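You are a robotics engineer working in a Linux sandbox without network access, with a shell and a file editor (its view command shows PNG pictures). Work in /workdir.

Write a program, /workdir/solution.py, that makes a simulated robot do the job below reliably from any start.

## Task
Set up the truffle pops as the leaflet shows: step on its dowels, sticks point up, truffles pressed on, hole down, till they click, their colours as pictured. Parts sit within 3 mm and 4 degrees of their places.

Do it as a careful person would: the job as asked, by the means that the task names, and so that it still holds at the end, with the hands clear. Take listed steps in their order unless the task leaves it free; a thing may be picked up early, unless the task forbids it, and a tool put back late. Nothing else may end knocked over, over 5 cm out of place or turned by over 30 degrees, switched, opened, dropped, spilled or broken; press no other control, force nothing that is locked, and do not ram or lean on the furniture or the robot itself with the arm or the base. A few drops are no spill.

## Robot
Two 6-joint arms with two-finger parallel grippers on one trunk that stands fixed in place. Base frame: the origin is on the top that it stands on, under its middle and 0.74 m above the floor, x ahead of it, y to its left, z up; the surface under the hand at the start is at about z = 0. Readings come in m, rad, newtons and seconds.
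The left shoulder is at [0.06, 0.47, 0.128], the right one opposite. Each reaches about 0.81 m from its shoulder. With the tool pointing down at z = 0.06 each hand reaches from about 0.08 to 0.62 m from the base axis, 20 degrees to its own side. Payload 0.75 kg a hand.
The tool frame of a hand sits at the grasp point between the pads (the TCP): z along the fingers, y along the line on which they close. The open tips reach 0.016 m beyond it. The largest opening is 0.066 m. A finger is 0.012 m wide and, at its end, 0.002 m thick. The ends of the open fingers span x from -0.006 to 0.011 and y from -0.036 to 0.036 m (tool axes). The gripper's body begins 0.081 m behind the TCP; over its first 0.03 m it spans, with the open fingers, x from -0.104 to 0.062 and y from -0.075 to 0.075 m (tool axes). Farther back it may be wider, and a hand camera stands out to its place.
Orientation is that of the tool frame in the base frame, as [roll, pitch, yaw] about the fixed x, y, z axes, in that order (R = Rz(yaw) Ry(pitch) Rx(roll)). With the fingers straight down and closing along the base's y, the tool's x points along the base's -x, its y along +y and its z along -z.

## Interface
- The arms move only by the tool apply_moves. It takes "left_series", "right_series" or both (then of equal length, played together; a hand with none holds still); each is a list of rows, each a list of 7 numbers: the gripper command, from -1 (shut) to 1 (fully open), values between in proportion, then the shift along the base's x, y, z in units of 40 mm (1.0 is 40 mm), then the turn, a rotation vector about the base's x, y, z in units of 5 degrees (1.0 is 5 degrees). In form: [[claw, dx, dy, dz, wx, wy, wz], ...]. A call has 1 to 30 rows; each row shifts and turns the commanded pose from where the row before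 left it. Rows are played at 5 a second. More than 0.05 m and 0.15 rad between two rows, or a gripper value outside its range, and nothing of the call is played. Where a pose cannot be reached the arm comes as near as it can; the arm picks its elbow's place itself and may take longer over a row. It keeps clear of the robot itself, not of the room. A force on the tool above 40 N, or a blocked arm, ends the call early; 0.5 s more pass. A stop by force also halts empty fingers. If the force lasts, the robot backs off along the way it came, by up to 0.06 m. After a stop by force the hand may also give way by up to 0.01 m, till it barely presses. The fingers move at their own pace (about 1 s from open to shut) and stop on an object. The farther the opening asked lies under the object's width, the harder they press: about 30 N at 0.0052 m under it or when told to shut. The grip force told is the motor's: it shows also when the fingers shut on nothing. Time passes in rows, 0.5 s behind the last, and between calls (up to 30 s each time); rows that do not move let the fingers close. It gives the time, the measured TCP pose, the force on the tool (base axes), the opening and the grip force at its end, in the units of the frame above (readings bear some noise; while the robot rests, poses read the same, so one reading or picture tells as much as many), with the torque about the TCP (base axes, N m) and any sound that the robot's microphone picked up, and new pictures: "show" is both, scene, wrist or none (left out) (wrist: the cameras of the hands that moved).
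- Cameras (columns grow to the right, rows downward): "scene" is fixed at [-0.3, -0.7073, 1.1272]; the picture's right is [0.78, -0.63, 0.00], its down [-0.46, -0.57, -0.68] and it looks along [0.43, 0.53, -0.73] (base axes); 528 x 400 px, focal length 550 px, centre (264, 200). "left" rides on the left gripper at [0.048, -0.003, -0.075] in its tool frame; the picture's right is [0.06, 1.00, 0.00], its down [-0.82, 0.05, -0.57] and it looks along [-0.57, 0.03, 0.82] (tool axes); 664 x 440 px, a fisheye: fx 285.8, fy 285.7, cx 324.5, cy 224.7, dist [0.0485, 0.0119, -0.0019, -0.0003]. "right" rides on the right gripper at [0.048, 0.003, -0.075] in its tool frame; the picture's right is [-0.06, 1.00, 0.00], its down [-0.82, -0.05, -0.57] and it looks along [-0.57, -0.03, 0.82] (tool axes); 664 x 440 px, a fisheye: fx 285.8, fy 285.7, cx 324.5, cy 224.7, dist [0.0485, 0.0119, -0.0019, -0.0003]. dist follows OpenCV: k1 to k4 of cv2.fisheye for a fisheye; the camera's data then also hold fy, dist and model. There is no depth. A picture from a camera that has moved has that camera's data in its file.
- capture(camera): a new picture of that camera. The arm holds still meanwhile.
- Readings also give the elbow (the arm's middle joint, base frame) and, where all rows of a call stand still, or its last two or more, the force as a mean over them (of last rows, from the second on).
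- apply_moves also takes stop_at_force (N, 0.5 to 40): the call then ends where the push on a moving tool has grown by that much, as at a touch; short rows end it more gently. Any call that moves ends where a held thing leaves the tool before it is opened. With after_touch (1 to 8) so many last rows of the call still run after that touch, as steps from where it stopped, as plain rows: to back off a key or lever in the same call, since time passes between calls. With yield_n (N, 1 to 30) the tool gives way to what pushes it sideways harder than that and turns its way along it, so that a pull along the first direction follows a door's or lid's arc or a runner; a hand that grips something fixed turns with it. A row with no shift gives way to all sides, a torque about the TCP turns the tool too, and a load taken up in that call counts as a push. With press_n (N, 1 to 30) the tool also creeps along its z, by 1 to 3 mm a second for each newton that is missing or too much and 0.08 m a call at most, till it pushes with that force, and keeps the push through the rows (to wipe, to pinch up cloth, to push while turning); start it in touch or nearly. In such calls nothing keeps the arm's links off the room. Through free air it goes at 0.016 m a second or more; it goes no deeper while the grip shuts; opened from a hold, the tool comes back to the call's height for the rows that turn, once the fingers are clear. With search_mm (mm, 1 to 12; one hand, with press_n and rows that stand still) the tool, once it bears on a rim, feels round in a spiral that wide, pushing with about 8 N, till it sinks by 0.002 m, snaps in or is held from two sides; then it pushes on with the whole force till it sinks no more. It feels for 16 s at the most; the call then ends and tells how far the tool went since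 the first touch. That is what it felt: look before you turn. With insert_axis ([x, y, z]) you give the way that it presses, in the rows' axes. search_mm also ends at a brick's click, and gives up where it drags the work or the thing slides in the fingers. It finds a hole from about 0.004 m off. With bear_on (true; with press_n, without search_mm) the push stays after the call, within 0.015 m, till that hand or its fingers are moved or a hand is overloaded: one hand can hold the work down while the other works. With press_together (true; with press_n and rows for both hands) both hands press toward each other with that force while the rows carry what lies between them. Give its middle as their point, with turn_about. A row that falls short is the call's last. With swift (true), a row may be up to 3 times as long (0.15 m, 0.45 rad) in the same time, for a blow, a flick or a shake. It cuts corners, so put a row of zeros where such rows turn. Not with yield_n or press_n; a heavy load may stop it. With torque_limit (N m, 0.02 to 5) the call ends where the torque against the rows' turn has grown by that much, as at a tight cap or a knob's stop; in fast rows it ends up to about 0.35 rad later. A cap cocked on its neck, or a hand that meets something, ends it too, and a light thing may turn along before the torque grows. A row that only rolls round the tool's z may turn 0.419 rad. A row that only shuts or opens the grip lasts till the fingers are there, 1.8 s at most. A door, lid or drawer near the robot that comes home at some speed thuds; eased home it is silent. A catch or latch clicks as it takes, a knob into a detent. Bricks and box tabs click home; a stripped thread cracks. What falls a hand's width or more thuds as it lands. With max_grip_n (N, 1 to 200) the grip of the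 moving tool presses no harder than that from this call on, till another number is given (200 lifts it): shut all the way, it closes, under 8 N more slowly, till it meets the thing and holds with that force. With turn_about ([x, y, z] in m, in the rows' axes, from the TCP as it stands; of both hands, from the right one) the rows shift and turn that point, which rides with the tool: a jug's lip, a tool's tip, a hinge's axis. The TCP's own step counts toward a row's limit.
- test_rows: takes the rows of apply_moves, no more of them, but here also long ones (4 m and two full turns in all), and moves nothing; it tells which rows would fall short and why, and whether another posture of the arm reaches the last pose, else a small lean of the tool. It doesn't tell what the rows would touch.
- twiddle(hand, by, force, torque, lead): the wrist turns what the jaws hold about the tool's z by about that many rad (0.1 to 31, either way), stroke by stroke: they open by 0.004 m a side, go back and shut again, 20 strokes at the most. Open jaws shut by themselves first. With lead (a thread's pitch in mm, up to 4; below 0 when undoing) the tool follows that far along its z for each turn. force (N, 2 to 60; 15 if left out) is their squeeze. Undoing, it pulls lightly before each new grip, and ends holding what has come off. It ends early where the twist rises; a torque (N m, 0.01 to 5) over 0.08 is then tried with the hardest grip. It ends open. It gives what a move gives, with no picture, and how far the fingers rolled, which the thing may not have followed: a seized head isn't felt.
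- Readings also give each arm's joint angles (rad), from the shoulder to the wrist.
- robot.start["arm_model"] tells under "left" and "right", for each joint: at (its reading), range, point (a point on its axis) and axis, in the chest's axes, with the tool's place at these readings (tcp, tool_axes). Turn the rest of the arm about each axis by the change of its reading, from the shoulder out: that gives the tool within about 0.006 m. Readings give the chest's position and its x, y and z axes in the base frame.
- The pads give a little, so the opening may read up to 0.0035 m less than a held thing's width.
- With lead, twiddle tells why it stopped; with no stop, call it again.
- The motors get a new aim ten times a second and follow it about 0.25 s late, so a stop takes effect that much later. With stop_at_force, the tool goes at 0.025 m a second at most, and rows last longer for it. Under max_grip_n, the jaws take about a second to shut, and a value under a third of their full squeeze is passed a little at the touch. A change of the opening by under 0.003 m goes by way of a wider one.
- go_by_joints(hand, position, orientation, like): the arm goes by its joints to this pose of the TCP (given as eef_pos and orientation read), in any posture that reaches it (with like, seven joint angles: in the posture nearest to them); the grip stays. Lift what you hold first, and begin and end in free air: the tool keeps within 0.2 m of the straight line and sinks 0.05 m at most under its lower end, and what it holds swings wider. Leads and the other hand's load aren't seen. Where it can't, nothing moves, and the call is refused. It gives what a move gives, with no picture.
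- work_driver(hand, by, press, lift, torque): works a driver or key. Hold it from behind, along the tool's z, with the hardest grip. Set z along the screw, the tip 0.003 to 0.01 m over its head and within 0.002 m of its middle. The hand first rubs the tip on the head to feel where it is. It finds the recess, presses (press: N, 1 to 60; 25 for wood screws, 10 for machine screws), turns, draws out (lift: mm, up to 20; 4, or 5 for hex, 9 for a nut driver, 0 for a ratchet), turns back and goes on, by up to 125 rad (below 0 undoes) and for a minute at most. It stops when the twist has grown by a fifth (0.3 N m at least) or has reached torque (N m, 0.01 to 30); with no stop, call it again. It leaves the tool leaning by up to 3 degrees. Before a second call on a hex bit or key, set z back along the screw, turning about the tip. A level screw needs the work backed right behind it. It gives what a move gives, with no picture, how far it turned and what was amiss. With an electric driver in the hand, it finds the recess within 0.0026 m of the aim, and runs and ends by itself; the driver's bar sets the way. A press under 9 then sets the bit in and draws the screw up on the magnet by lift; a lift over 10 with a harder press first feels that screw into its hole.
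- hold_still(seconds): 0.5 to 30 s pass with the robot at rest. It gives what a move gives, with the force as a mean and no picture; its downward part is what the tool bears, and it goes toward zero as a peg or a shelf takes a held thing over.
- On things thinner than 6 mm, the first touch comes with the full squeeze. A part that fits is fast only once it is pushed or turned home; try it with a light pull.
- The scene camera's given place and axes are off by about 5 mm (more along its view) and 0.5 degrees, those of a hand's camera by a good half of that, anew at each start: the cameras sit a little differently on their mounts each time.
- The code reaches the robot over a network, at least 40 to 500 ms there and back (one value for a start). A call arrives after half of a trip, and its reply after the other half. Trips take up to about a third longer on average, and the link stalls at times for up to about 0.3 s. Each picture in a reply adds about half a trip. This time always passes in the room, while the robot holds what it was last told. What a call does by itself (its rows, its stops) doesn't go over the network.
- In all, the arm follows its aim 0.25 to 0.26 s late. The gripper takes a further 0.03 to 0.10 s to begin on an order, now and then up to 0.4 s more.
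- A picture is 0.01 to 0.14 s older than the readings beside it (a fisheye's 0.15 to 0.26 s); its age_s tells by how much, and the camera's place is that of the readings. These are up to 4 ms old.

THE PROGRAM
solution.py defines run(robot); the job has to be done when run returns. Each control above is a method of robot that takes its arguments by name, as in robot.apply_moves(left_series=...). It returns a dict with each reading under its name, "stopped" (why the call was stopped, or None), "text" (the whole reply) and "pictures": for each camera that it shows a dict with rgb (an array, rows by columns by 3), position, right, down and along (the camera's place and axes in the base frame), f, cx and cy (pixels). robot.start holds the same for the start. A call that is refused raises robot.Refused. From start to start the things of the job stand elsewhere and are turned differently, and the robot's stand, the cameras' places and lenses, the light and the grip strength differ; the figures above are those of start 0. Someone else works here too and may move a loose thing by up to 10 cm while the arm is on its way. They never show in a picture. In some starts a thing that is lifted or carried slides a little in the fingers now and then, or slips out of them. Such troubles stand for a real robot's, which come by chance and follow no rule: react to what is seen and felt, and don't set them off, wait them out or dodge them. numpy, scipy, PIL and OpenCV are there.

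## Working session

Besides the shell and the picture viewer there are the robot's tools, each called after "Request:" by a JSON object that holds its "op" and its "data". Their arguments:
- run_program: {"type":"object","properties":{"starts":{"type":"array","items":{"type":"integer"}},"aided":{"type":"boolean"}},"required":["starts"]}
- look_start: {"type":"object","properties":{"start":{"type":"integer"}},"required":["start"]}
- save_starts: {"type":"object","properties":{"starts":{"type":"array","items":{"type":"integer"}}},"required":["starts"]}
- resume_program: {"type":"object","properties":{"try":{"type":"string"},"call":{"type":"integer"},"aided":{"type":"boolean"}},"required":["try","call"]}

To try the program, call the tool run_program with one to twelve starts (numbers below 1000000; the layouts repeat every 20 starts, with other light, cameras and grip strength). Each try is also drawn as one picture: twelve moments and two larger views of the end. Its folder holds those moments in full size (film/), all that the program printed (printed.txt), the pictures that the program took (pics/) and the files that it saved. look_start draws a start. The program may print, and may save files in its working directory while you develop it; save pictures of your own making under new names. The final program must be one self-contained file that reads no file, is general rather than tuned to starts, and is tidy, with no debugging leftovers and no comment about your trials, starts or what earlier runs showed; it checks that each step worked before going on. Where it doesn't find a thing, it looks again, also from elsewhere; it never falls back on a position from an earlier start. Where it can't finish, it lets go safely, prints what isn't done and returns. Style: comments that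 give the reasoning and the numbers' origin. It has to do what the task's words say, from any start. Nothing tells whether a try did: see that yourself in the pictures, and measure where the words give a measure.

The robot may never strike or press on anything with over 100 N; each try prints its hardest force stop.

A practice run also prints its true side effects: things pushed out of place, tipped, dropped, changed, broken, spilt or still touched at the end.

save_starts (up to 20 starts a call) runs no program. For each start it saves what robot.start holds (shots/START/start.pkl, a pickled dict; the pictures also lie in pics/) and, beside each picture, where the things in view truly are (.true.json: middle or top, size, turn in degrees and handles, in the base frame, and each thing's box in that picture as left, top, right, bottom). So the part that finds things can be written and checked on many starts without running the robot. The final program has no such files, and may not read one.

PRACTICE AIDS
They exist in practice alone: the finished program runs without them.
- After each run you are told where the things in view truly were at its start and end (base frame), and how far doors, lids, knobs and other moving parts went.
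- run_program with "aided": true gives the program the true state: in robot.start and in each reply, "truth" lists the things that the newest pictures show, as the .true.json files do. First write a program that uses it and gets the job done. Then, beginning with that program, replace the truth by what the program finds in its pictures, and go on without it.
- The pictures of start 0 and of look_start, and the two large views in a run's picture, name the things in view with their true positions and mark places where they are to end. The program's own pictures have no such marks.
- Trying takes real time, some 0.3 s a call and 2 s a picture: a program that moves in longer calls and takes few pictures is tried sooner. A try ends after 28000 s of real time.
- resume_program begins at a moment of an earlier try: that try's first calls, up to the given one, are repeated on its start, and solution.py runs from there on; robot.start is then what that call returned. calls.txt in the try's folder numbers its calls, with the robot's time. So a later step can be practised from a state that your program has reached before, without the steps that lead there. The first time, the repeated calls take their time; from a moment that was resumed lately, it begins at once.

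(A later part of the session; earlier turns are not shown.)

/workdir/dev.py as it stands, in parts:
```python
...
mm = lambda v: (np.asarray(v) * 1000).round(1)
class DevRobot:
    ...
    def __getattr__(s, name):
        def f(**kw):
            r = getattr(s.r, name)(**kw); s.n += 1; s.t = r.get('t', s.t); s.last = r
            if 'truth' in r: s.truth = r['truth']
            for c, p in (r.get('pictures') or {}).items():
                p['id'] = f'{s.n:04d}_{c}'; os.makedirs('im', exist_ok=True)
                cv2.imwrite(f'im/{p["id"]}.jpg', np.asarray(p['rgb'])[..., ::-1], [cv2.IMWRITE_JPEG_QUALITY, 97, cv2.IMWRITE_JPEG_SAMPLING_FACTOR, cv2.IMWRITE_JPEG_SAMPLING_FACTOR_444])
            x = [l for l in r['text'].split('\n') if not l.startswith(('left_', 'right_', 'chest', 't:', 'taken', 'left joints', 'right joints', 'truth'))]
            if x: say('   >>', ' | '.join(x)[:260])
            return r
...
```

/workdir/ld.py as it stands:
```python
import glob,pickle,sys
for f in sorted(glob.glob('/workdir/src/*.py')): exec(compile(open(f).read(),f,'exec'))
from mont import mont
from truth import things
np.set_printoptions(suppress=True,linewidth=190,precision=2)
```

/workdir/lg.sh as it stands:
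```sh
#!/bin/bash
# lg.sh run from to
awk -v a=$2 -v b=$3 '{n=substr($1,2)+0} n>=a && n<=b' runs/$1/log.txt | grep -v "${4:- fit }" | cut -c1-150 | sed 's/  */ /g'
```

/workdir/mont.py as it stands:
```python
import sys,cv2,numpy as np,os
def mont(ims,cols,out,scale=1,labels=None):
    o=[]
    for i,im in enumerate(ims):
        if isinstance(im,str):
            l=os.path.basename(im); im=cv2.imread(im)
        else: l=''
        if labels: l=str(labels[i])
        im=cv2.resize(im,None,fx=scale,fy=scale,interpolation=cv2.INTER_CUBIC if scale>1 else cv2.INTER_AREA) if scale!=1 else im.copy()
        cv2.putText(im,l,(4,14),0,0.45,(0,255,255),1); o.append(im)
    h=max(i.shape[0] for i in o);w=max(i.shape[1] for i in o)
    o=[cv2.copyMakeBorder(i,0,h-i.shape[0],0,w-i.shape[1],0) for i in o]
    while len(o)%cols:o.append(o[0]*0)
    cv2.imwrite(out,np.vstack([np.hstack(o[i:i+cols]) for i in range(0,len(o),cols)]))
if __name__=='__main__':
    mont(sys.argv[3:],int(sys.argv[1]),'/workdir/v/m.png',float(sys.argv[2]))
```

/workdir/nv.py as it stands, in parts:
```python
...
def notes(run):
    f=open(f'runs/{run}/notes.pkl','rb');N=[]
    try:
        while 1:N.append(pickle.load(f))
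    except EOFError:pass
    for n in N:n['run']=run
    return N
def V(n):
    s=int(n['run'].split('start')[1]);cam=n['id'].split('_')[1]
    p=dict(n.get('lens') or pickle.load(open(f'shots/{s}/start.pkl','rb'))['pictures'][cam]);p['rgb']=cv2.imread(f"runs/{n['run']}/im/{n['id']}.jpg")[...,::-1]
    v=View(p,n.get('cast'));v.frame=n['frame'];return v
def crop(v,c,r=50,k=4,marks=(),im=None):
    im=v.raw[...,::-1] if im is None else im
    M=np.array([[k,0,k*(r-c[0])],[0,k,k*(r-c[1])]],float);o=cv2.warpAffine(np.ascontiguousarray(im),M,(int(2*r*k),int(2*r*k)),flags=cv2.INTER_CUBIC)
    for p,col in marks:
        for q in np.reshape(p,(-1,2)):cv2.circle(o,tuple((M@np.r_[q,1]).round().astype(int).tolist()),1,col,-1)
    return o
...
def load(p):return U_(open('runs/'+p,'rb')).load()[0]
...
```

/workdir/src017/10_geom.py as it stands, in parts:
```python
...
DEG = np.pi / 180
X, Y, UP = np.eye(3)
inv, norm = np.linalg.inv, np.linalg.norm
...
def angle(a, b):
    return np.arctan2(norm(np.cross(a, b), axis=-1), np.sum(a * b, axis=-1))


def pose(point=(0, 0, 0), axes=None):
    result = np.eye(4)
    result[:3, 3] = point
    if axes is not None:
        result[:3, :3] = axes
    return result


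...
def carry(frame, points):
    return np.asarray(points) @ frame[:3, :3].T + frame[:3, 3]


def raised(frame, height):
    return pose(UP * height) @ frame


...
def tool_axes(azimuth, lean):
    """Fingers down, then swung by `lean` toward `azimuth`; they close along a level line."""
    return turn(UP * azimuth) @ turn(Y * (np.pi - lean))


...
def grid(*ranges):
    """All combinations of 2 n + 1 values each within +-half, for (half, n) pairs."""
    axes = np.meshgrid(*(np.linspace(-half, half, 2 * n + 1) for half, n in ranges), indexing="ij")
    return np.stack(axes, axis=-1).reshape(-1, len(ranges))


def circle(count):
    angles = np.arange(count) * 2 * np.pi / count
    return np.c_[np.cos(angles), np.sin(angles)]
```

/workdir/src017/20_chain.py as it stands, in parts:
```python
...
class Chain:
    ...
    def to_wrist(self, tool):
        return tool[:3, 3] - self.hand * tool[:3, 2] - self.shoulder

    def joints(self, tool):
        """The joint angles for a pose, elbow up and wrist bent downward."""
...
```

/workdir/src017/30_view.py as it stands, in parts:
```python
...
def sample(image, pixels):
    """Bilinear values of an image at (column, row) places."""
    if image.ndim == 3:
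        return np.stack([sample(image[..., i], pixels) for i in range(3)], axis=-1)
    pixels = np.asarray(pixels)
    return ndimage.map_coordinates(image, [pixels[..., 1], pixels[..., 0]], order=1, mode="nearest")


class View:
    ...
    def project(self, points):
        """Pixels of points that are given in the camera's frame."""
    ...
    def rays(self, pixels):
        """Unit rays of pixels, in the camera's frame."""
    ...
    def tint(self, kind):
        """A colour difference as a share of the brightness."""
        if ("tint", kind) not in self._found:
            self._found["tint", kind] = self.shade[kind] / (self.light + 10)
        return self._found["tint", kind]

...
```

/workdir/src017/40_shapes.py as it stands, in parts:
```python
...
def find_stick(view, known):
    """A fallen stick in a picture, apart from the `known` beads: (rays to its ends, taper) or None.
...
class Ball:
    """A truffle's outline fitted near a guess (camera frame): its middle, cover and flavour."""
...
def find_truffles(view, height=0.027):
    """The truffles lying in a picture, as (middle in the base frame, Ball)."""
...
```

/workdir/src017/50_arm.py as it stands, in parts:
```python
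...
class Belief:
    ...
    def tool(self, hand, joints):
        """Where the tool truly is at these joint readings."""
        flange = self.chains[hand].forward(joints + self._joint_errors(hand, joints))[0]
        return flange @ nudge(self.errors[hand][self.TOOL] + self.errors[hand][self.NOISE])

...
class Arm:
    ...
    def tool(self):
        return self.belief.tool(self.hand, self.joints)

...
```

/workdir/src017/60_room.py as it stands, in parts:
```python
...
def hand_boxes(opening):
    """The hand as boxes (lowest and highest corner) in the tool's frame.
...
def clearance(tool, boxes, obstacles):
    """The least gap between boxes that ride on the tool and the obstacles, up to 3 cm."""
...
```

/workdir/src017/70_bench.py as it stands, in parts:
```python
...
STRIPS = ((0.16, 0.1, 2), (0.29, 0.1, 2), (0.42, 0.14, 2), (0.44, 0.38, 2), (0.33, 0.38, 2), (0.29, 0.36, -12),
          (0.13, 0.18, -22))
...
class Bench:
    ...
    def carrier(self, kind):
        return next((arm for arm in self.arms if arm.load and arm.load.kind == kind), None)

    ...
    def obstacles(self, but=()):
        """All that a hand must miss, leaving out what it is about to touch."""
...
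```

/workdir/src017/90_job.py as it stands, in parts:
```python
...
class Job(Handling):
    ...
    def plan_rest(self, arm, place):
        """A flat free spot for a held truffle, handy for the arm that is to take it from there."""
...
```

View /workdir/runs/017_start39/film.png

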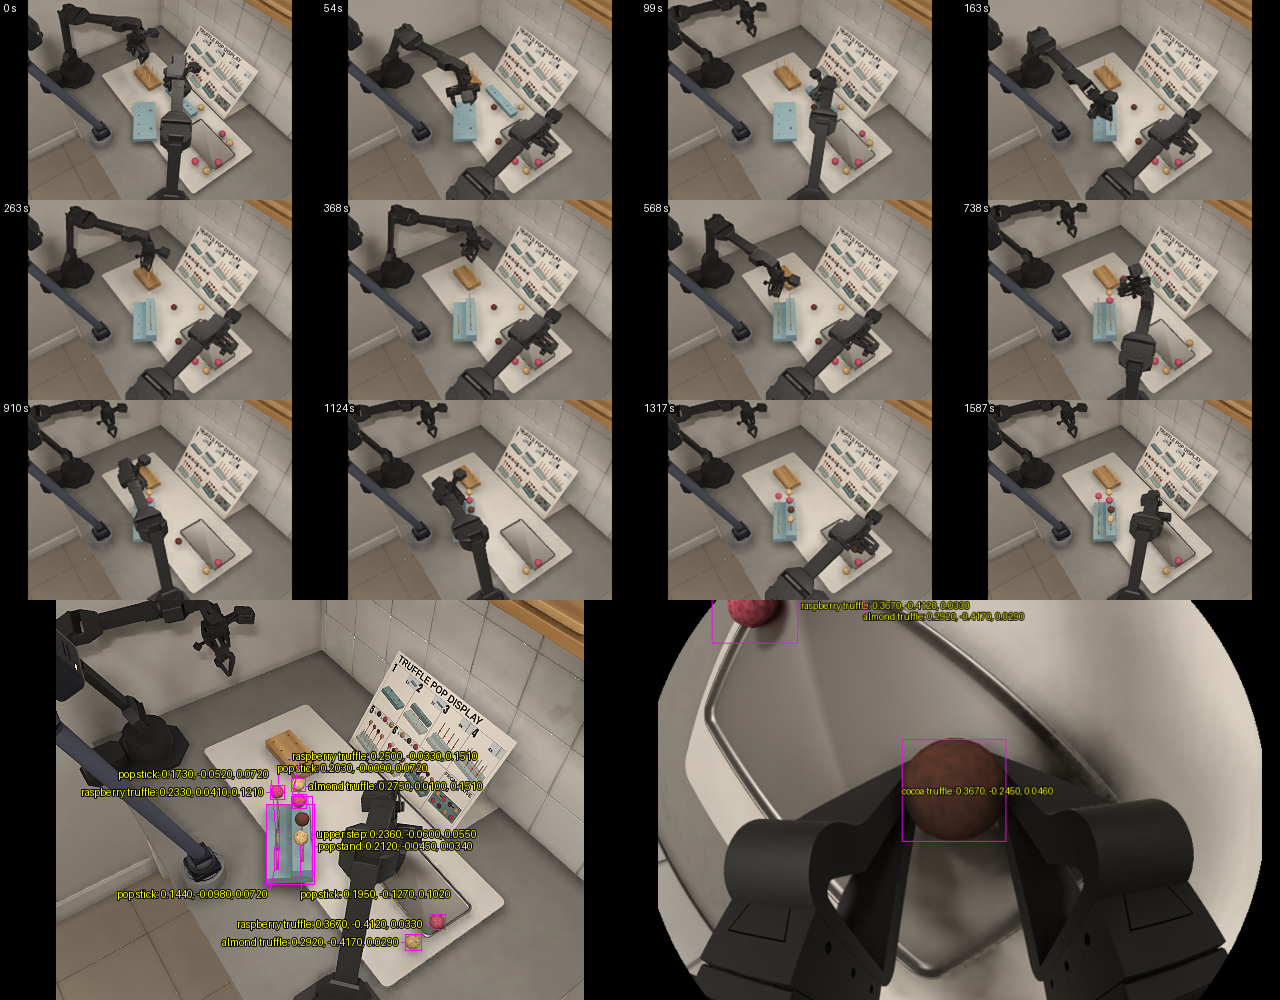

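```bash
cd /workdir && sed -i "s/'taken', /'taken', 'stops so far', /" dev.py && cat > a4.py <<'EOF'
from nv import *
j=load('017_start39/ck/579.pkl');arm=j.carrier('truffle')
rest=j.plan_rest(arm,5);tool=raised(rest,.017)@inv(arm.load.frame);print(j.panel,tool.round(3),arm.chain.joints(tool).round(2),arm.chain.to_wrist(tool)+arm.chain.shoulder,arm.chain.hand)
B=hand_boxes(.031);ob=j.obstacles();ob=ob[(ob[:,3]==.01)]
print([round(1e3*clearance(tool,b[None],ob)) for b in B[-4:]])
for b in B[-4:]:
    c=carry(tool,b[0]+(b[1]-b[0])*(.5+grid(*[(.5,1)]*3)));print(c[c[:,0].argmax()].round(3))
import json,glob
for s in range(20):
    for f in glob.glob(f'shots/{s}/pics/*scene*.true.json'):
        T=json.load(open(f));T=T if isinstance(T,list) else T.get('things',T)
        print(s,[t for t in T if 'leaf' in str(t) or 'sheet' in str(t)][:1],end=';')
EOF
python3 a4.py; grep -h SURVEY runs/01[57]_*/log.txt | sed 's/.*raspberry.\] //' | cut -c1-26 | tr '\n' ' '; ./lg.sh 017_start39 380 480 | grep -v -E "settle|skin|ball|stops so far: .., the hardest at .. N$" | cut -c1-130 | head -70
```

```text
[ 0.532 -0.041  0.058] 8 3 [ 0.531 -0.141  0.058] 8 4 [ 0.585 -0.187  0.061] 8 4 [ 0.533 -0.186  0.057] 8 3 [ 0.533 -0.197  0.061] 8 7 [ 0.53  -0.139  0.06 ] 8 1 [ 0.535 -0.042  0.06 ] 8 3 [ 0.581 -0.095  0.058] 8 2 [ 0.578 -0.191  0.059] 8 3 [ 0.575 -0.087  0.063] 8 6 [ 0.58  -0.19   0.059] 6 5 [ 0.584 -0.092  0.061] 8 7 [ 0.525 -0.088  0.059] 8 4 [ 0.535 -0.132  0.053] 8 3 [ 0.536 -0.095  0.057] 8 4 [ 0.586 -0.189  0.061] 8 4 [ 0.53  -0.139  0.06 ] 8 1 [ 0.585 -0.131  0.064] 8 3 [ 0.575 -0.088  0.063] 8 6 [ 0.58  -0.19   0.059] 6 5 [ 0.534 -0.14   0.059] 8 2 [ 0.581 -0.168  0.061] 8 2 [ 0.575 -0.197  0.061] 8 4 [ 0.589 -0.182  0.061] 8 4 [381 1041] point 5 [ 1.6 4.1 -0.1] 0.48 0.25 TRUE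 d[-0.5 -1.3 0.5] z0.072 yaw88.0 tilt177
[385 1051] over [-0.6 -0.5 8.1] [-0.2 0. -0.4] [0.4 2.2 2.9] TRUE d[ 0.5 -1.3 -0.7] z0.128 yaw-163.0 tilt1
[386 1053] over [ 1.9 -3.3 0.4] [ 0. -0.1 -0.3] [-0.3 -3.7 5.3] TRUE d[ 0.3 -1.9 -0. ] z0.121 yaw-163.0 tilt0
[388 1056] LOOSE
[389 1058] over [ 1.2 -3.9 0.5] [ 0.1 -0. -0.5] [0. 1. 0.4] TRUE d[ 0.9 -2.2 -0.2] z0.121 yaw-163.0 tilt3
[390 1060] over [ 1.3 -3.5 0.4] [ 0.3 -0.1 -0.4] [0.3 2.2 3. ] TRUE d[ 0.8 -1.7 -0.1] z0.121 yaw-163.0 tilt3
[392 1063] LOOSE
[393 1065] over [ 1.4 -4.3 0.5] [ 0.2 -0.1 -0.3] [-0.5 0.2 0.2] TRUE d[ 0.5 -1.8 -0.1] z0.121 yaw-163.0 tilt4
[394 1067] over [ 2. -3.8 0.2] [ 0.4 -0.2 -0.5] [0.4 0.5 4.8] TRUE d[ 1.2 -2.1 0.2] z0.121 yaw-163.0 tilt4
[396 1070] LOOSE
[397 1072] over [ 1.9 -4.5 0.5] [ 0.1 -0.1 -0.8] [0.2 2.2 0.6] TRUE d[ 1. -1.7 -0.1] z0.121 yaw-163.0 tilt4
[398 1075] over [ 3.1 -5.3 -0.1] [-0. -0.2 -0.7] [-0.1 2. 10.1] TRUE d[ 0.6 -1.1 -0.5] z0.12 yaw-163.0 tilt4
[398 1075] SETBACK the truffle doesn't click
[408 1110] hole left 0 0.75 0.38889515 TRUE d[-0.4 -2.3 -1.9] z0.25 yaw-91.0 tilt43
[408 1110] hole off [-3. 3.8 1.2] tilt 42
[410 1122] point 5 [ 1.6 5.1 -0.2] 0.52 0.28 TRUE d[ 0.7 -1.2 0.5] z0.072 yaw86.0 tilt176
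[415 1134] over [0.2 0.3 7.8] [ 0. -0. -0.2] [0.7 2.4 2.3] TRUE d[ 1.2 -2. -0.3] z0.128 yaw-163.0 tilt1
[416 1136] over [ 3. -3.2 2.1] [ 0.1 -0.6 -0.3] [0.5 2.4 5.3] TRUE d[ 0.6 -2.1 -0.7] z0.122 yaw-163.0 tilt1
[418 1139] LOOSE
[419 1141] over [ 1.8 -4.4 0.5] [ 0.2 -0. -0.3] [-0.6 -0.4 0.5] TRUE d[ 1.2 -1.7 -0.2] z0.121 yaw-163.0 tilt3
[420 1143] over [ 2.1 -4.9 0.3] [ 0.2 -0.2 -0.4] [-0.1 -2.2 3.5] TRUE d[ 1.8 -1.4 0. ] z0.121 yaw-163.0 tilt3
[422 1146] LOOSE
[423 1147] over [ 2.1 -5.7 0.6] [ 0.2 -0. -0.5] [-0.3 0.9 -0.1] TRUE d[ 1.7 -1.5 -0.3] z0.121 yaw-163.0 tilt4
[424 1150] over [ 2.6 -5.5 0.2] [ 0.2 -0.2 -0.4] [0.7 2.5 3.8] TRUE d[ 1. -2. 0.2] z0.121 yaw-163.0 tilt3
[426 1152] LOOSE
[427 1154] load moved [-1.2 0.2 1.1] [ 0. 0. -0.]
[427 1154] over [ 1.7 -6.1 1.2] [ 0.2 -0. -0.4] [ 0.1 1.5 -0.1] TRUE d[ 0.9 -1.3 0.1] z0.122 yaw-162.0 tilt7
[428 1157] over [ 2.1 -7.3 -0.5] [ 0. 0. -0.3] [-0.5 -0.7 8.2] TRUE d[ 1.1 -1.4 -0.2] z0.12 yaw-163.0 tilt5
[428 1157] SETBACK the truffle doesn't click
[438 1192] load moved [-1.1 0.2 1.5] [ 0. 0. -0.]
[438 1192] hole left 0 0.58 0.35851297 TRUE d[ 0. -2.1 -2.2] z0.252 yaw-92.0 tilt42
[438 1192] hole off [-50. -27.8 29.2] tilt 90
[438 1192] LAY [ 370. -240. 29.] tilt 46
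[449 1217] >> stops so far: 1, the hardest at 43 N | stopped in row 3 (right hand): the force on the tool passed its limit at 43 N
[449 1217] SETBACK stopped in row 3 (right hand): the force on the tool passed its limit at 43 N (the readings are from after the 
[450 1218] >> stops so far: 1, the hardest at 43 N
[451 1219] >> stops so far: 1, the hardest at 43 N
[452 1222] >> stops so far: 1, the hardest at 43 N
[453 1225] >> stops so far: 1, the hardest at 43 N
[454 1228] >> stops so far: 1, the hardest at 43 N
[455 1234] >> stops so far: 1, the hardest at 43 N
[455 1234] LAY [ 370. -240. 29.] tilt 46
[456 1240] >> stops so far: 1, the hardest at 43 N
[457 1244] >> stops so far: 1, the hardest at 43 N
[458 1246] >> stops so far: 1, the hardest at 43 N
[459 1247] >> stops so far: 1, the hardest at 43 N
[460 1249] >> stops so far: 1, the hardest at 43 N
[461 1250] >> stops so far: 1, the hardest at 43 N
[462 1252] >> stops so far: 1, the hardest at 43 N
[463 1253] >> stops so far: 1, the hardest at 43 N
[464 1254] >> stops so far: 1, the hardest at 43 N
[465 1256] >> stops so far: 2, the hardest at 43 N | stopped in row 3 (right hand): the force on the tool passed its limit at 43 N
[465 1256] SETBACK stopped in row 3 (right hand): the force on the tool passed its limit at 43 N (the readings are from after the 
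[466 1257] >> stops so far: 2, the hardest at 43 N
[467 1258] >> stops so far: 2, the hardest at 43 N
[468 1260] >> stops so far: 2, the hardest at 43 N
[469 1263] >> stops so far: 2, the hardest at 43 N
[470 1267] >> stops so far: 2, the hardest at 43 N
[471 1272] >> stops so far: 2, the hardest at 43 N
[471 1272] LAY [ 370. -240. 29.] tilt 46
[472 1278] >> stops so far: 2, the hardest at 43 N
[473 1282] >> stops so far: 2, the hardest at 43 N
[473 1282] load moved [0. 1.4 0.8] [-5.6 -1.7 1.8]
[474 1284] >> stops so far: 2, the hardest at 43 N
[475 1286] >> stops so far: 2, the hardest at 43 N
[476 1288] >> stops so far: 2, the hardest at 43 N
[477 1289] >> stops so far: 2, the hardest at 43 N
[478 1290] >> stops so far: 2, the hardest at 43 N
[479 1292] >> stops so far: 2, the hardest at 43 N
[480 1293] >> stops so far: 2, the hardest at 43 NTraceback (most recent call last):
  File "/workdir/a4.py", line 2, in <module>
    j=load('017_start39/ck/579.pkl');arm=j.carrier('truffle')
  File "/workdir/nv.py", line 22, in load
    def load(p):return U_(open('runs/'+p,'rb')).load()[0]
                          ~~~~^^^^^^^^^^^^^^^^
FileNotFoundError: [Errno 2] No such file or directory: 'runs/017_start39/ck/579.pkl'
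```

```bash
cd /workdir && sed -i 's/579.pkl/455.pkl/' a4.py && python3 a4.py | cut -c1-600; echo; for s in 20 21 22 28 35 38 39; do echo == $s; grep -E "pair|FALLEN|pinched|down \[|swung" runs/017_start$s/log.txt | cut -c1-150| sed 's/  */ /g' | awk '!/swung/ || ++n%4==0' | tail -$([ $s = 22 ] && echo 14 || echo 9); done
```

```text
[ 0.59 -0.18  0.06] [[-0.71 -0.69 -0.1   0.37]
 [-0.62  0.69 -0.36 -0.24]
 [ 0.32 -0.2  -0.93  0.04]
 [ 0.    0.    0.    1.  ]] [ 0.74 -0.92  1.41 -0.2   1.41  0.06] [ 0.39 -0.17  0.23] 0.19965352488749102
[30, 30, 30, 30]
[ 0.46 -0.23  0.15]
[ 0.37 -0.23  0.14]
[ 0.49 -0.13  0.16]
[ 0.45 -0.16  0.25]
0 [];1 [];2 [];3 [];4 [];5 [];6 [];7 [];8 [];9 [];10 [];11 [];12 [];13 [];14 [];15 [];16 [];17 [];18 [];19 [];

== 20
[241 623] FALLEN left [283.3 8.8 30.3] [ 0.007 0. -1. ] [-1. 0. 0.] 15
[246 636] down [1.8 0.1 0.9] [-0.7 -0.9 12.8]
[247 637] pinched 0.0037 [-2.7 3. 9.8]
[257 667] swung TRUE d[-0.3 -0.2 5.7] z0.236 yaw-149.0 tilt46 48.5
[292 759] pair [363. 59. 16.6] [314.6 -28.2 17.1] 99.7 [-0.286 -0.345] TRUE d[ 3.2 -4.4 0.2] z0.017 yaw150.0 tilt90
[292 759] FALLEN left [330.8 0.9 30.2] [-0.196 0. -0.981] [-0.982 0. 0.191] 15
[297 772] down [ 2. -1.1 2.6] [ 2.1 -3.2 10.1]
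[298 773] pinched 0.0038 [-2.8 2.9 7.9]
[308 804] swung TRUE d[ 2.5 -2.1 3.1] z0.236 yaw-73.0 tilt45 46.2
== 21
[178 502] pair [387.5 243.4 13.9] [436.2 156.5 13.6] 99.6 [0.343 0.255] TRUE d[ 4.1 -5. 3.2] z0.017 yaw-151.0 tilt90
[178 502] FALLEN left [422.5 180.9 27. ] [ 0.194 0. -0.981] [-0.982 0. -0.191] 15
[183 518] down [1.1 0.3 2.6] [ 1.7 -2. 14.4]
[184 520] pinched 0.0038 [-0.7 -1.2 13.4]
[194 554] swung TRUE d[ 0.1 -4.3 1.2] z0.234 yaw-44.0 tilt45 46.1
== 22
[291 763] pinched 0.0 [ 1.2 -0.3 4.8]
[302 793] pair [305.3 229.2 60.5] [223.3 237. 16. ] 93.6 [ 0.138 -0.169] TRUE d[ 0.7 -1.1 -1.3] z0.037 yaw-68.0 tilt66
[303 796] pair [223.6 237.2 16.4] [298.5 226.8 50.1] 82.8 [0.138 0.04 ] TRUE d[3.9 0. 3.7] z0.037 yaw-68.0 tilt66
[303 796] pair [290.9 234.3 87.3] [222.5 237.2 15.4] 99.3 [-0.169 0.04 ] TRUE d[ 8.3 -3.7 -14.3] z0.037 yaw-68.0 tilt66
[304 800] pair [227.2 239.8 21.8] [292.9 243.6 64.5] 78.5 [0.138 0.234] TRUE d[ 4.9 -9.7 -6.1] z0.037 yaw-68.0 tilt66
[304 800] pair [224.7 236.7 18.4] [297.5 233.2 59.9] 83.9 [-0.169 0.234] TRUE d[ 3.9 -3. -2.2] z0.037 yaw-68.0 tilt66
[304 800] pair [225.4 237.6 19.3] [290.5 229.6 48.8] 71.9 [0.04 0.234] TRUE d[ 7.1 -1.6 2.9] z0.037 yaw-68.0 tilt66
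[307 812] pair [223.5 237.1 17.1] [306.5 227.8 55.8] 92.1 [-0.145 0.16 ] TRUE d[-0. -0.5 0.5] z0.037 yaw-68.0 tilt66
[308 814] pair [224.7 238.7 20.3] [303. 226.3 50.8] 84.9 [-0.145 0.335] TRUE d[ 1.1 -0.5 1.5] z0.037 yaw-68.0 tilt66
[308 814] pair [221.7 237.2 12.9] [304.6 228.8 63.8] 97.7 [0.16 0.335] TRUE d[ 1.8 -1. -1.4] z0.037 yaw-68.0 tilt66
[308 814] FALLEN left [275.6 231.7 61.5] [-0.349 0. -0.937] [-0.982 0. -0.191] 15
[313 829] down [-0.9 0.5 -5.2] [ 1.1 -0.9 3.5]
[314 831] pinched 0.0037 [ 0.8 -1.9 1.5]
[324 861] swung TRUE d[-4.6 2.5 2.3] z0.234 yaw-45.0 tilt49 50.3
== 28
[90 222] pair [291.9 166.5 16.3] [210.4 132.8 55. ] 96.2 [-0.38 -0.217] TRUE d[ 5.8 -1.6 0.3] z0.036 yaw-74.0 tilt67
[99 246] pair [289.4 165.8 17.1] [210.9 133.1 54.9] 93.0 [-0.312 -0.375] TRUE d[ 6.8 -1.4 -0. ] z0.036 yaw-74.0 tilt67
[108 269] pair [291.3 166.6 16.1] [210.8 133.1 54.8] 95.4 [-0.287 -0.156] TRUE d[ 6. -1.8 0.6] z0.036 yaw-74.0 tilt67
[117 292] pair [291.5 166.7 15.9] [210.5 132.8 54.5] 96.0 [-0.609 -0.228] TRUE d[ 6. -1.7 0.8] z0.036 yaw-74.0 tilt67
[127 317] pair [291.3 166.7 18.1] [210.8 133. 56.5] 95.4 [-0.183 -0.647] TRUE d[ 6. -1.8 -1.3] z0.036 yaw-74.0 tilt67
[127 317] FALLEN left [235.8 143.5 59.1] [-0.221 0. -0.975] [-0.982 0. -0.191] 15
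[132 330] down [ 0.8 0.2 -2.9] [ 0.6 -1.7 6.9]
[133 331] pinched 0.0038 [-0.7 0.4 7.9]
[144 365] swung TRUE d[ 1.7 -3.8 0.1] z0.231 yaw72.0 tilt46 47.0
== 35
[72 220] pair [234.2 124.2 15.8] [136.2 136.9 15.6] 98.9 [-0.596 -0.27 ] TRUE d[-0.2 -2.6 1.3] z0.017 yaw-97.0 tilt90
[72 220] FALLEN left [163.2 133.4 28.9] [ 0.193 0. -0.981] [-0.982 0. -0.191] 15
[77 236] down [0. 0.7 1.3] [-2.5 3.9 18.1]
[78 238] pinched 0.0038 [-2.8 4.5 16.3]
[89 276] swung TRUE d[-0.7 -2.6 -0.4] z0.23 yaw73.0 tilt46 46.6
== 38
[80 204] pair [345.4 95.7 17.4] [249. 78.9 17.7] 97.8 [-0.131 -0.394] TRUE d[ 5.8 3.7 -0.6] z0.017 yaw100.0 tilt90
[80 204] FALLEN left [277.4 83.9 31.1] [-0.003 0. -1. ] [-1. 0. 0.] 15
[85 217] down [ 1.2 0.3 -1.8] [ 1.3 -2.2 8.4]
[86 218] pinched 0.0037 [ 0.2 -0.2 9.6]
[97 252] swung TRUE d[4.2 5.9 1.6] z0.231 yaw-71.0 tilt47 47.7
== 39
[156 423] pair [290.3 140.2 14.1] [253.9 53.9 44.6] 98.5 [-0.276 -1.163] TRUE d[ 0.9 -1. 0.7] z0.03 yaw23.0 tilt107
[156 423] FALLEN left [267.3 85.6 47.3] [-0.122 0. -0.992] [-0.982 0. -0.191] 15
[161 437] down [-0.6 0. -3.5] [ 0. -1.8 2.5]
[162 439] pinched 0.0036 [-0.9 0.2 3.5]
[172 472] swung TRUE d[-1.6 -4.6 -0. ] z0.236 yaw159.0 tilt135 45.6
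```

```bash
cd /workdir && ./lg.sh 017_start34 215 420 | grep -v -E "settle|skin|merit" | cut -c1-150 | awk '!/ ball / || ++n%3==0' | head -52; ./lg.sh 017_start22 380 800 | grep -B6 -A2 "fell short" | cut -c1-200
```

```text
[216 523] hole left 0 0.79 0.42043605 TRUE d[2.2 1.3 1.1] z0.268 yaw-124.0 tilt42
[216 523] hole off [-0.3 -0.8 0.2] tilt 43
[218 532] point 0 [-0.3 0. -0. ] 0.5 0.31 TRUE d[1.9 3. 0.2] z0.102 yaw-104.0 tilt0
[221 538] over [-0.1 1. 8.4] [ 0.3 0.1 -0.3] [1.8 2.8 1.8] TRUE d[ 1.3 3.8 -0.1] z0.159 yaw-112.0 tilt1
[222 540] >> heard: snap
[222 540] over [0.7 1. 0.9] [ 0.1 -0.2 -0.2] [-1.7 -4. 4.3] TRUE d[ 1.1 3.2 -0.5] z0.151 yaw-112.0 tilt1
[225 545] POP 0 TRUE d[1.4 4.7 0.4] z0.151 yaw-111.0 tilt1
[227 551] TRUFFLE right raspberry -> 1 lean 12
[230 558] ball [ 412. -358.2 33. ] 0.1 1.0 dark 1.04 tilt 0 TRUE d[ 1. -0.8 -0. ] z0.033 yaw112.0 tilt0
[232 562] grip truffle tries 1 miss [0.2 0.2 0.6] opening 0.0306
[237 577] hole left 0 0.88 0.41094705 TRUE d[2.3 2.1 0. ] z0.252 yaw179.0 tilt57
[237 577] hole off [ 1. 0.1 -0.2] tilt 58
[239 586] point 1 [-0. 0.3 -0. ] 0.51 0.42 TRUE d[2.1 2.6 0.4] z0.102 yaw-104.0 tilt0
[244 598] over [-1.6 0.7 6.6] [-0. -0.3 0. ] [ 7. 10.4 1.7] TRUE d[ 1.9 2.2 -1.1] z0.156 yaw159.0 tilt1
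[245 600] >> heard: snap
[245 600] over [-1.3 0.7 2.1] [-0.1 -0.9 0. ] [3.8 5.2 3.1] TRUE d[ 2.2 3.2 -1.6] z0.151 yaw159.0 tilt1
[248 606] POP 1 TRUE d[ 5. -0.7 0.5] z0.151 yaw159.0 tilt2
[250 611] ball [ 480.8 -197.1 29.6] 0.184 1.0 dark 1.04 tilt 0 TRUE d[ 2.2 0.1 -0.6] z0.029 yaw74.0 tilt0
[250 611] TRUFFLE right cocoa -> 2 lean 5
[254 620] ball [ 481.4 -196.6 30.1] 0.091 1.0 dark 1.06 tilt 0 TRUE d[ 1.6 -0.4 -1.1] z0.029 yaw74.0 tilt0
[255 621] grip truffle tries 1 miss [-1.7 -0.3 1.3] opening 0.0306
[260 636] hole left 0 0.79 0.33277532 TRUE d[2. 1.8 0.5] z0.26 yaw150.0 tilt65
[260 636] hole off [ 0.4 -0.1 -0. ] tilt 66
[263 646] >> heard: thud
[264 647] DROPPED 0.563361340979822 [329.6 -39.2 213.1]
[264 647] SETBACK dropped
[277 682] SETBACK the cocoa truffle isn't where it was
[281 692] TRUFFLE right cocoa -> 2 lean 5
[283 697] ball [ 427.1 -280.9 34.5] 0.141 1.0 dark 1.04 tilt 0 None
[286 703] grip truffle tries 1 miss [-1.6 0.6 1.8] opening 0.0299
[286 703] ball [ 428.1 -281.7 33.4] 0.092 0.88 dark 1.13 tilt 0 None
[291 719] hole left 0 0.92 0.36673117 None
[291 719] hole off [ 2.4 0.9 -0.2] tilt 64
[293 729] point 2 [ 0.3 -3.8 -0.1] 0.3 0.15 TRUE d[2.6 1.1 0. ] z0.102 yaw-115.0 tilt2
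[295 734] sight stand True bare 4 edges 348 surprise 0.7
[296 736] sight stand True bare 4 edges 352 surprise 0.6
[297 738] sight stand True bare 4 edges 354 surprise 1.1
[298 740] sight stand True bare 4 edges 351 surprise 0.8
[299 743] sight stand True bare 6 edges 381 surprise 0.6
[299 743] over [-0.5 -0.1 8.2] [0.1 0.1 0. ] [1. 1.1 2.6] None
[300 745] >> heard: snap
[300 745] sight stand True bare 6 edges 366 surprise 0.4
[300 745] over [-1.1 2.9 1.4] [ 0.1 -0.5 0.1] [ 3. 3.7 10.6] None
[303 750] POP 2 None
[305 758] SETBACK no hand can take the almond truffle
[313 778] SETBACK the almond truffle isn't where it was
[319 794] SETBACK the almond truffle isn't where it was
[326 814] TRUFFLE left almond -> 3 lean -36
[328 822] ball [388.2 154.8 89.4] 0.123 0.33 dark 0.5 tilt 162 None
[331 827] ball [387.2 163. 104.1] 0.082 0.46 dark 0.66 tilt 144 None
[333 830] grip truffle tries 3 miss [ 3.6 2.1 -6.7] opening 0.023
[333 830] SETBACK the left hand missed the truffle
[589 1576] POP 5 None
[592 1586] ball [ 198.5 -434.3 16.7] 0.205 1.0 dark 0.88 tilt 0 TRUE d[ 2.5 -0.7 -1.7] z0.015 yaw172.0 tilt127
[592 1586] merit 16.1
[592 1586] TRUFFLE right raspberry -> 4 lean 20
[594 1595] ball [ 199.1 -436.9 19.2] 0.14 1.0 dark 0.66 tilt 132 TRUE d[ 1.9 1.9 -4.2] z0.015 yaw172.0 tilt127
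[595 1596] >> right hand out of reach, approached as far as the arm can: row 2 (row 2: the arm would meet the robot's body; short by 0.005 m and 0.
[595 1596] SETBACK the right arm fell short
[604 1623] ball [ 198.6 -435.2 17. ] 0.19 1.0 dark 0.72 tilt 132 TRUE d[ 2.4 0.2 -2. ] z0.015 yaw172.0 tilt127
[604 1623] merit -38.6
```

```bash
cd /workdir && cat > a5.py <<'EOF'
from nv import *
from mont import mont
ims=[]
for run,ids in (('017_start39',(155,156)),('017_start22',(301,302,307,308))):
  for n in notes(run):
    if n['tag']=='lying' and int(n['id'][:4]) in ids:
        v=V(n);f=find_stick(v,n['known']);p=v.project(f[0]);o=crop(v,p.mean(axis=0),135,1.6,[(p,(0,0,255))])[130:-130];cv2.putText(o,f"{n['id']} {f[1]:.2f}",(3,14),0,.5,(0,0,255));ims.append(o)
mont(ims,2,'v/m.png',1.3)
EOF
python3 a5.py
```

```text
(no output)
```

View /workdir/v/m.png

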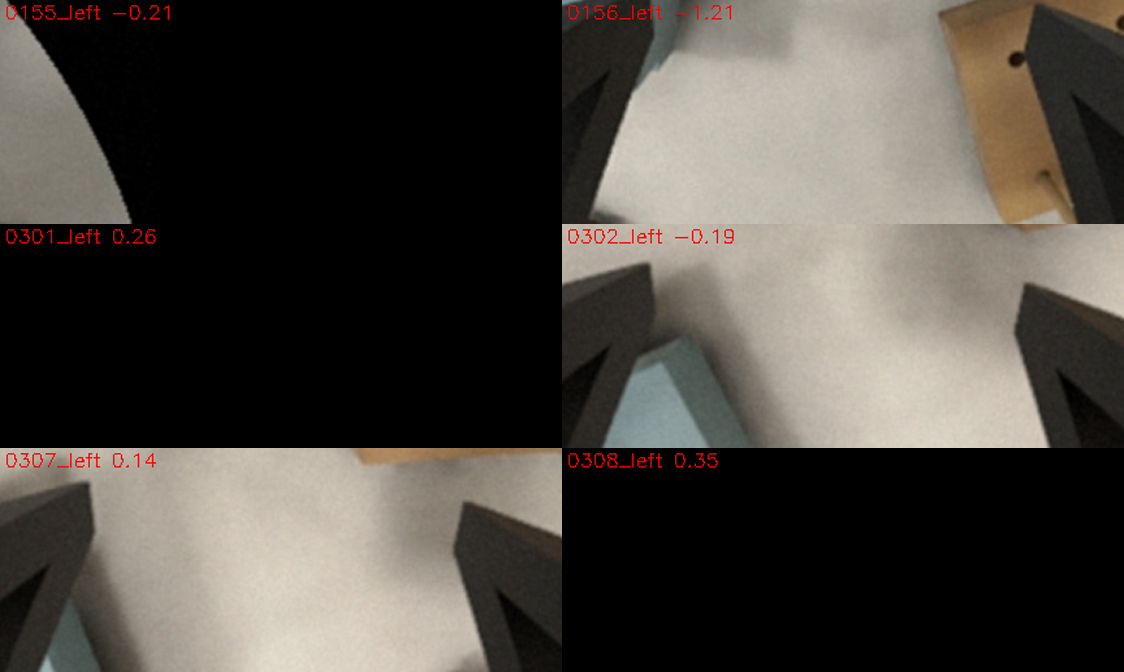

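```bash
cd /workdir && ls runs/017_start34/im | head -32 | tr '\n' ' '; python3 mont.py 2 0.8 runs/017_start34/im/0019_right.jpg runs/017_start34/im/0020_right.jpg; cat > a6.py <<'EOF'
from nv import *
n=[n for n in notes('017_start34') if 'right' in n['id']][0]
j=load('017_start34/ck/0.pkl');a=j.arms[1]
for i,(x,y,l) in enumerate(STRIPS):
  for off in (15,16):
    try: v=V(dict(n,id=f'{i+off:04d}_right',frame=pose([x,-y,.23],tool_axes(0,l*DEG))@a.mount))
    except Exception as e: continue
    print(off,i,[(mm(m).round().tolist(),round(b.cover,2),b.flavour[0],round(angle(m-v.frame[:3,3],-UP)/DEG)) for m,b in find_truffles(v) if m[1]<-.4])
EOF
python3 a6.py
```

```text
0002_left.jpg 0004_right.jpg 0005_scene.jpg 0006_scene.jpg 0007_right.jpg 0008_right.jpg 0010_left.jpg 0012_right.jpg 0014_scene.jpg 0015_right.jpg 0016_right.jpg 0018_left.jpg 0019_left.jpg 0020_left.jpg 0022_right.jpg 0023_right.jpg 0024_right.jpg 0025_right.jpg 0026_right.jpg 0027_right.jpg 0028_right.jpg 0029_right.jpg 0030_right.jpg 0031_right.jpg 0033_left.jpg 0034_left.jpg 0035_left.jpg 0036_left.jpg 0037_left.jpg 0038_left.jpg 0039_left.jpg 0042_right.jpg 15 0 [([276.0, -407.0, 27.0], 0.67, 'r', 52)]
16 0 []
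15 1 []
16 6 [([242.0, -413.0, 27.0], 0.46, 'c', 43)][ WARN:0@0.008] global loadsave.cpp:275 findDecoder imread_('runs/017_start34/im/0019_right.jpg'): can't open/read file: check file path/integrity
Traceback (most recent call last):
  File "/workdir/mont.py", line 16, in <module>
    mont(sys.argv[3:],int(sys.argv[1]),'/workdir/v/m.png',float(sys.argv[2]))
    ~~~~^^^^^^^^^^^^^^^^^^^^^^^^^^^^^^^^^^^^^^^^^^^^^^^^^^^^^^^^^^^^^^^^^^^^^
  File "/workdir/mont.py", line 9, in mont
    im=cv2.resize(im,None,fx=scale,fy=scale,interpolation=cv2.INTER_CUBIC if scale>1 else cv2.INTER_AREA) if scale!=1 else im.copy()
       ~~~~~~~~~~^^^^^^^^^^^^^^^^^^^^^^^^^^^^^^^^^^^^^^^^^^^^^^^^^^^^^^^^^^^^^^^^^^^^^^^^^^^^^^^^^^^^^^^^
cv2.error: OpenCV(4.12.0) /io/opencv/modules/imgproc/src/resize.cpp:4208: error: (-215:Assertion failed) !ssize.empty() in function 'resize'

[ WARN:0@0.444] global loadsave.cpp:275 findDecoder imread_('runs/017_start34/im/0017_right.jpg'): can't open/read file: check file path/integrity
[ WARN:0@0.444] global loadsave.cpp:275 findDecoder imread_('runs/017_start34/im/0017_right.jpg'): can't open/read file: check file path/integrity
[ WARN:0@0.444] global loadsave.cpp:275 findDecoder imread_('runs/017_start34/im/0018_right.jpg'): can't open/read file: check file path/integrity
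[ WARN:0@0.444] global loadsave.cpp:275 findDecoder imread_('runs/017_start34/im/0018_right.jpg'): can't open/read file: check file path/integrity
[ WARN:0@0.444] global loadsave.cpp:275 findDecoder imread_('runs/017_start34/im/0019_right.jpg'): can't open/read file: check file path/integrity
[ WARN:0@0.444] global loadsave.cpp:275 findDecoder imread_('runs/017_start34/im/0019_right.jpg'): can't open/read file: check file path/integrity
[ WARN:0@0.445] global loadsave.cpp:275 findDecoder imread_('runs/017_start34/im/0020_right.jpg'): can't open/read file: check file path/integrity
[ WARN:0@0.445] global loadsave.cpp:275 findDecoder imread_('runs/017_start34/im/0020_right.jpg'): can't open/read file: check file path/integrity
[ WARN:0@0.445] global loadsave.cpp:275 findDecoder imread_('runs/017_start34/im/0021_right.jpg'): can't open/read file: check file path/integrity
[ WARN:0@0.445] global loadsave.cpp:275 findDecoder imread_('runs/017_start34/im/0021_right.jpg'): can't open/read file: check file path/integrity
```

View /workdir/v/m.png

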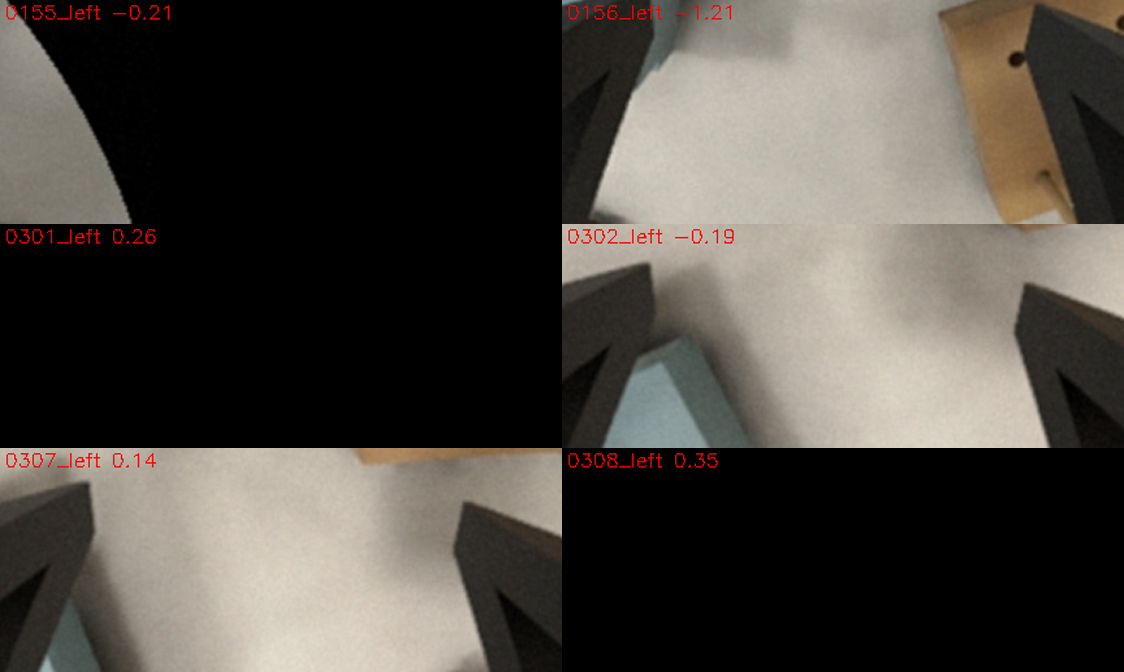

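```bash
cd /workdir && sed -i 's/for off in (15,16)/for off in (25,)/' a6.py && python3 a6.py && python3 mont.py 2 0.8 runs/017_start34/im/0028_right.jpg runs/017_start34/im/0029_right.jpg
```

```text
25 0 []
25 1 [([272.0, -402.0, 27.0], 1.0, 'r', 48), ([378.0, -461.0, 27.0], 1.0, 'r', 55)]
25 2 [([382.0, -478.0, 27.0], 1.0, 'r', 51), ([455.0, -467.0, 27.0], 0.58, 'a', 51)]
25 3 [([386.0, -488.0, 27.0], 1.0, 'r', 22)]
25 4 [([269.0, -408.0, 27.0], 1.0, 'r', 7), ([376.0, -484.0, 27.0], 1.0, 'r', 27)]
25 5 [([271.0, -406.0, 27.0], 1.0, 'r', 10), ([378.0, -480.0, 27.0], 0.62, 'r', 31)]
25 6 []
```

View /workdir/v/m.png

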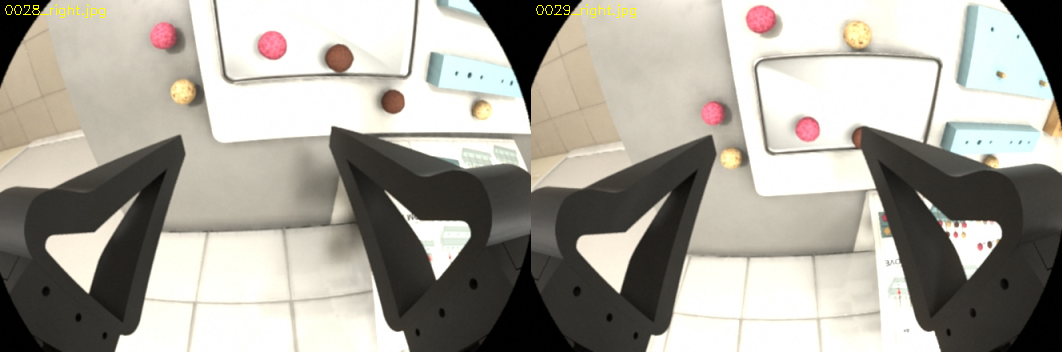

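```bash
cd /workdir && cat > a7.py <<'EOF'
from nv import *
n=[n for n in notes('017_start34') if 'right' in n['id']][0]
j=load('017_start34/ck/0.pkl');a=j.arms[1];print(n['cast'])
for i,ps in ((3,[(229,115),(602,137)]),(4,[(408,43),(250,197)])):
    x,y,l=STRIPS[i];v=V(dict(n,id=f'{i+25:04d}_right',frame=pose([x,-y,.23],tool_axes(0,l*DEG))@a.mount))
    for p in ps:
        r=v.rays(np.array(p));g=r*(.02-v.frame[2,3])/(v.frame[2,:3]@r);b=Ball(v,g,5);R=.0163/norm(g)*286
        d=np.array(p)+np.concatenate([circle(12)*s for s in(.25,.5,.7)])*R
        print(p,round(b.cover,2),b.flavour,np.percentile(sample(v.tint('warm'),d),[10,40,90]).round(2),np.percentile(sample(v.tint('wood'),d),[10,40,90]).round(2),np.median(sample(v.raw*1.,d),axis=0),mm(carry(v.frame,b.middle)),v.white)
EOF
python3 a7.py
```

```text
[ 0.03  0.   -0.08]
(229, 115) 1.0 None [0.09 0.15 0.31] [0.21 0.28 0.45] [253.8  236.25 163.31] [ 459.2 -478.6   20.7] 221.28
(602, 137) 0.88 None [0.05 0.14 0.29] [0.14 0.25 0.42] [253.04 233.63 165.05] [484.5  -8.9  19.9] 221.28
(408, 43) 1.0 None [0.06 0.11 0.19] [0.16 0.23 0.32] [254.4  246.64 172.92] [ 290.  -301.6   28.9] 223.81801
(250, 197) 1.0 None [0.06 0.12 0.27] [0.16 0.25 0.39] [253.86 246.77 173.37] [ 454.3 -477.9   14. ] 223.81801
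```

```bash
cd /workdir && grep -h "out of reach, app" runs/01[3-7]_*/log.txt | cut -c1-260; ./lg.sh 017_start22 604 720 | grep -E "TRUFFLE|LAY|merit|POP|SETB" | cut -c1-100; cat > a8.py <<'EOF'
from nv import *
import glob
run='017_start22'
ck=sorted(int(f.split('/')[-1][:-4]) for f in glob.glob(f'runs/{run}/ck/*'))
j=load(f'{run}/ck/{[c for c in ck if c>=595][0]}.pkl');a=j.arms[1]
print(a.joints.round(2),a.tool.round(3),a.chain.to_wrist(a.tool),a.chain.joints(a.command).round(2))
ob=j.obstacles();print(clearance(a.tool,hand_boxes(.045),ob[ob[:,3]==.07]))
EOF
python3 a8.py; grep -h -A1 -E "POP|lies|SETB" runs/017_*/log.txt | grep " ball " | sed 's/.*\] 0\.[0-9]* //' | cut -d' ' -f1 | sort | uniq -c | tr '\n' ';'
```

```text
[389 1027]    >> right hand out of reach, approached as far as the arm can: row 1 (row 1: the arm would meet the robot's body; short by 0.007 m and 0.017 rad)
[446 1208]    >> right hand out of reach, approached as far as the arm can: row 4 (row 4: joint 5 at its end (1 is at the shoulder); short by 0.024 m and 0.017 rad)
[449 1212]    >> right hand out of reach, approached as far as the arm can: row 2 (row 2: joint 5 at its end (1 is at the shoulder); short by 0.004 m and 0.017 rad)
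[452 1215]    >> right hand out of reach, approached as far as the arm can: row 2 (row 2: joint 5 at its end (1 is at the shoulder); short by 0.007 m and 0.0 rad)
[500 1342]    >> right hand out of reach, approached as far as the arm can: row 4 (row 4: joint 5 at its end (1 is at the shoulder); short by 0.012 m and 0.0 rad)
[595 1596]    >> right hand out of reach, approached as far as the arm can: row 2 (row 2: the arm would meet the robot's body; short by 0.005 m and 0.0 rad)
[604 1623] merit -38.6
[604 1623] TRUFFLE right raspberry -> 4 lean -25
[614 1650] LAY [ 210. -120. 29.] tilt 71
[627 1678] merit -46.1
[627 1678] TRUFFLE right raspberry -> 4 lean -36
[637 1706] LAY [ 210. -120. 29.] tilt 77
[651 1736] merit -19.2
[651 1736] TRUFFLE left raspberry -> 4 lean 20
[665 1775] LAY [310. 60. 29.] tilt 31
[679 1806] merit 25.1
[679 1806] TRUFFLE left raspberry -> 4 lean 5
[696 1850] LAY [310. 60. 29.] tilt 79
[709 1881] merit -20.4
[709 1881] TRUFFLE left raspberry -> 4 lean -10
[-0.07 -1.76  2.38  0.24  1.23 -2.58] [[ 0.66 -0.71 -0.26  0.2 ]
 [-0.66 -0.71  0.26 -0.44]
 [-0.36  0.   -0.93  0.07]
 [ 0.    0.    0.    1.  ]] [ 0.19 -0.02  0.13] [-0.07 -1.76  2.38  0.24  1.23 -2.58]
0.02431978041615243
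      1 0.33;      1 0.46;      2 0.96;     98 1.0;
```

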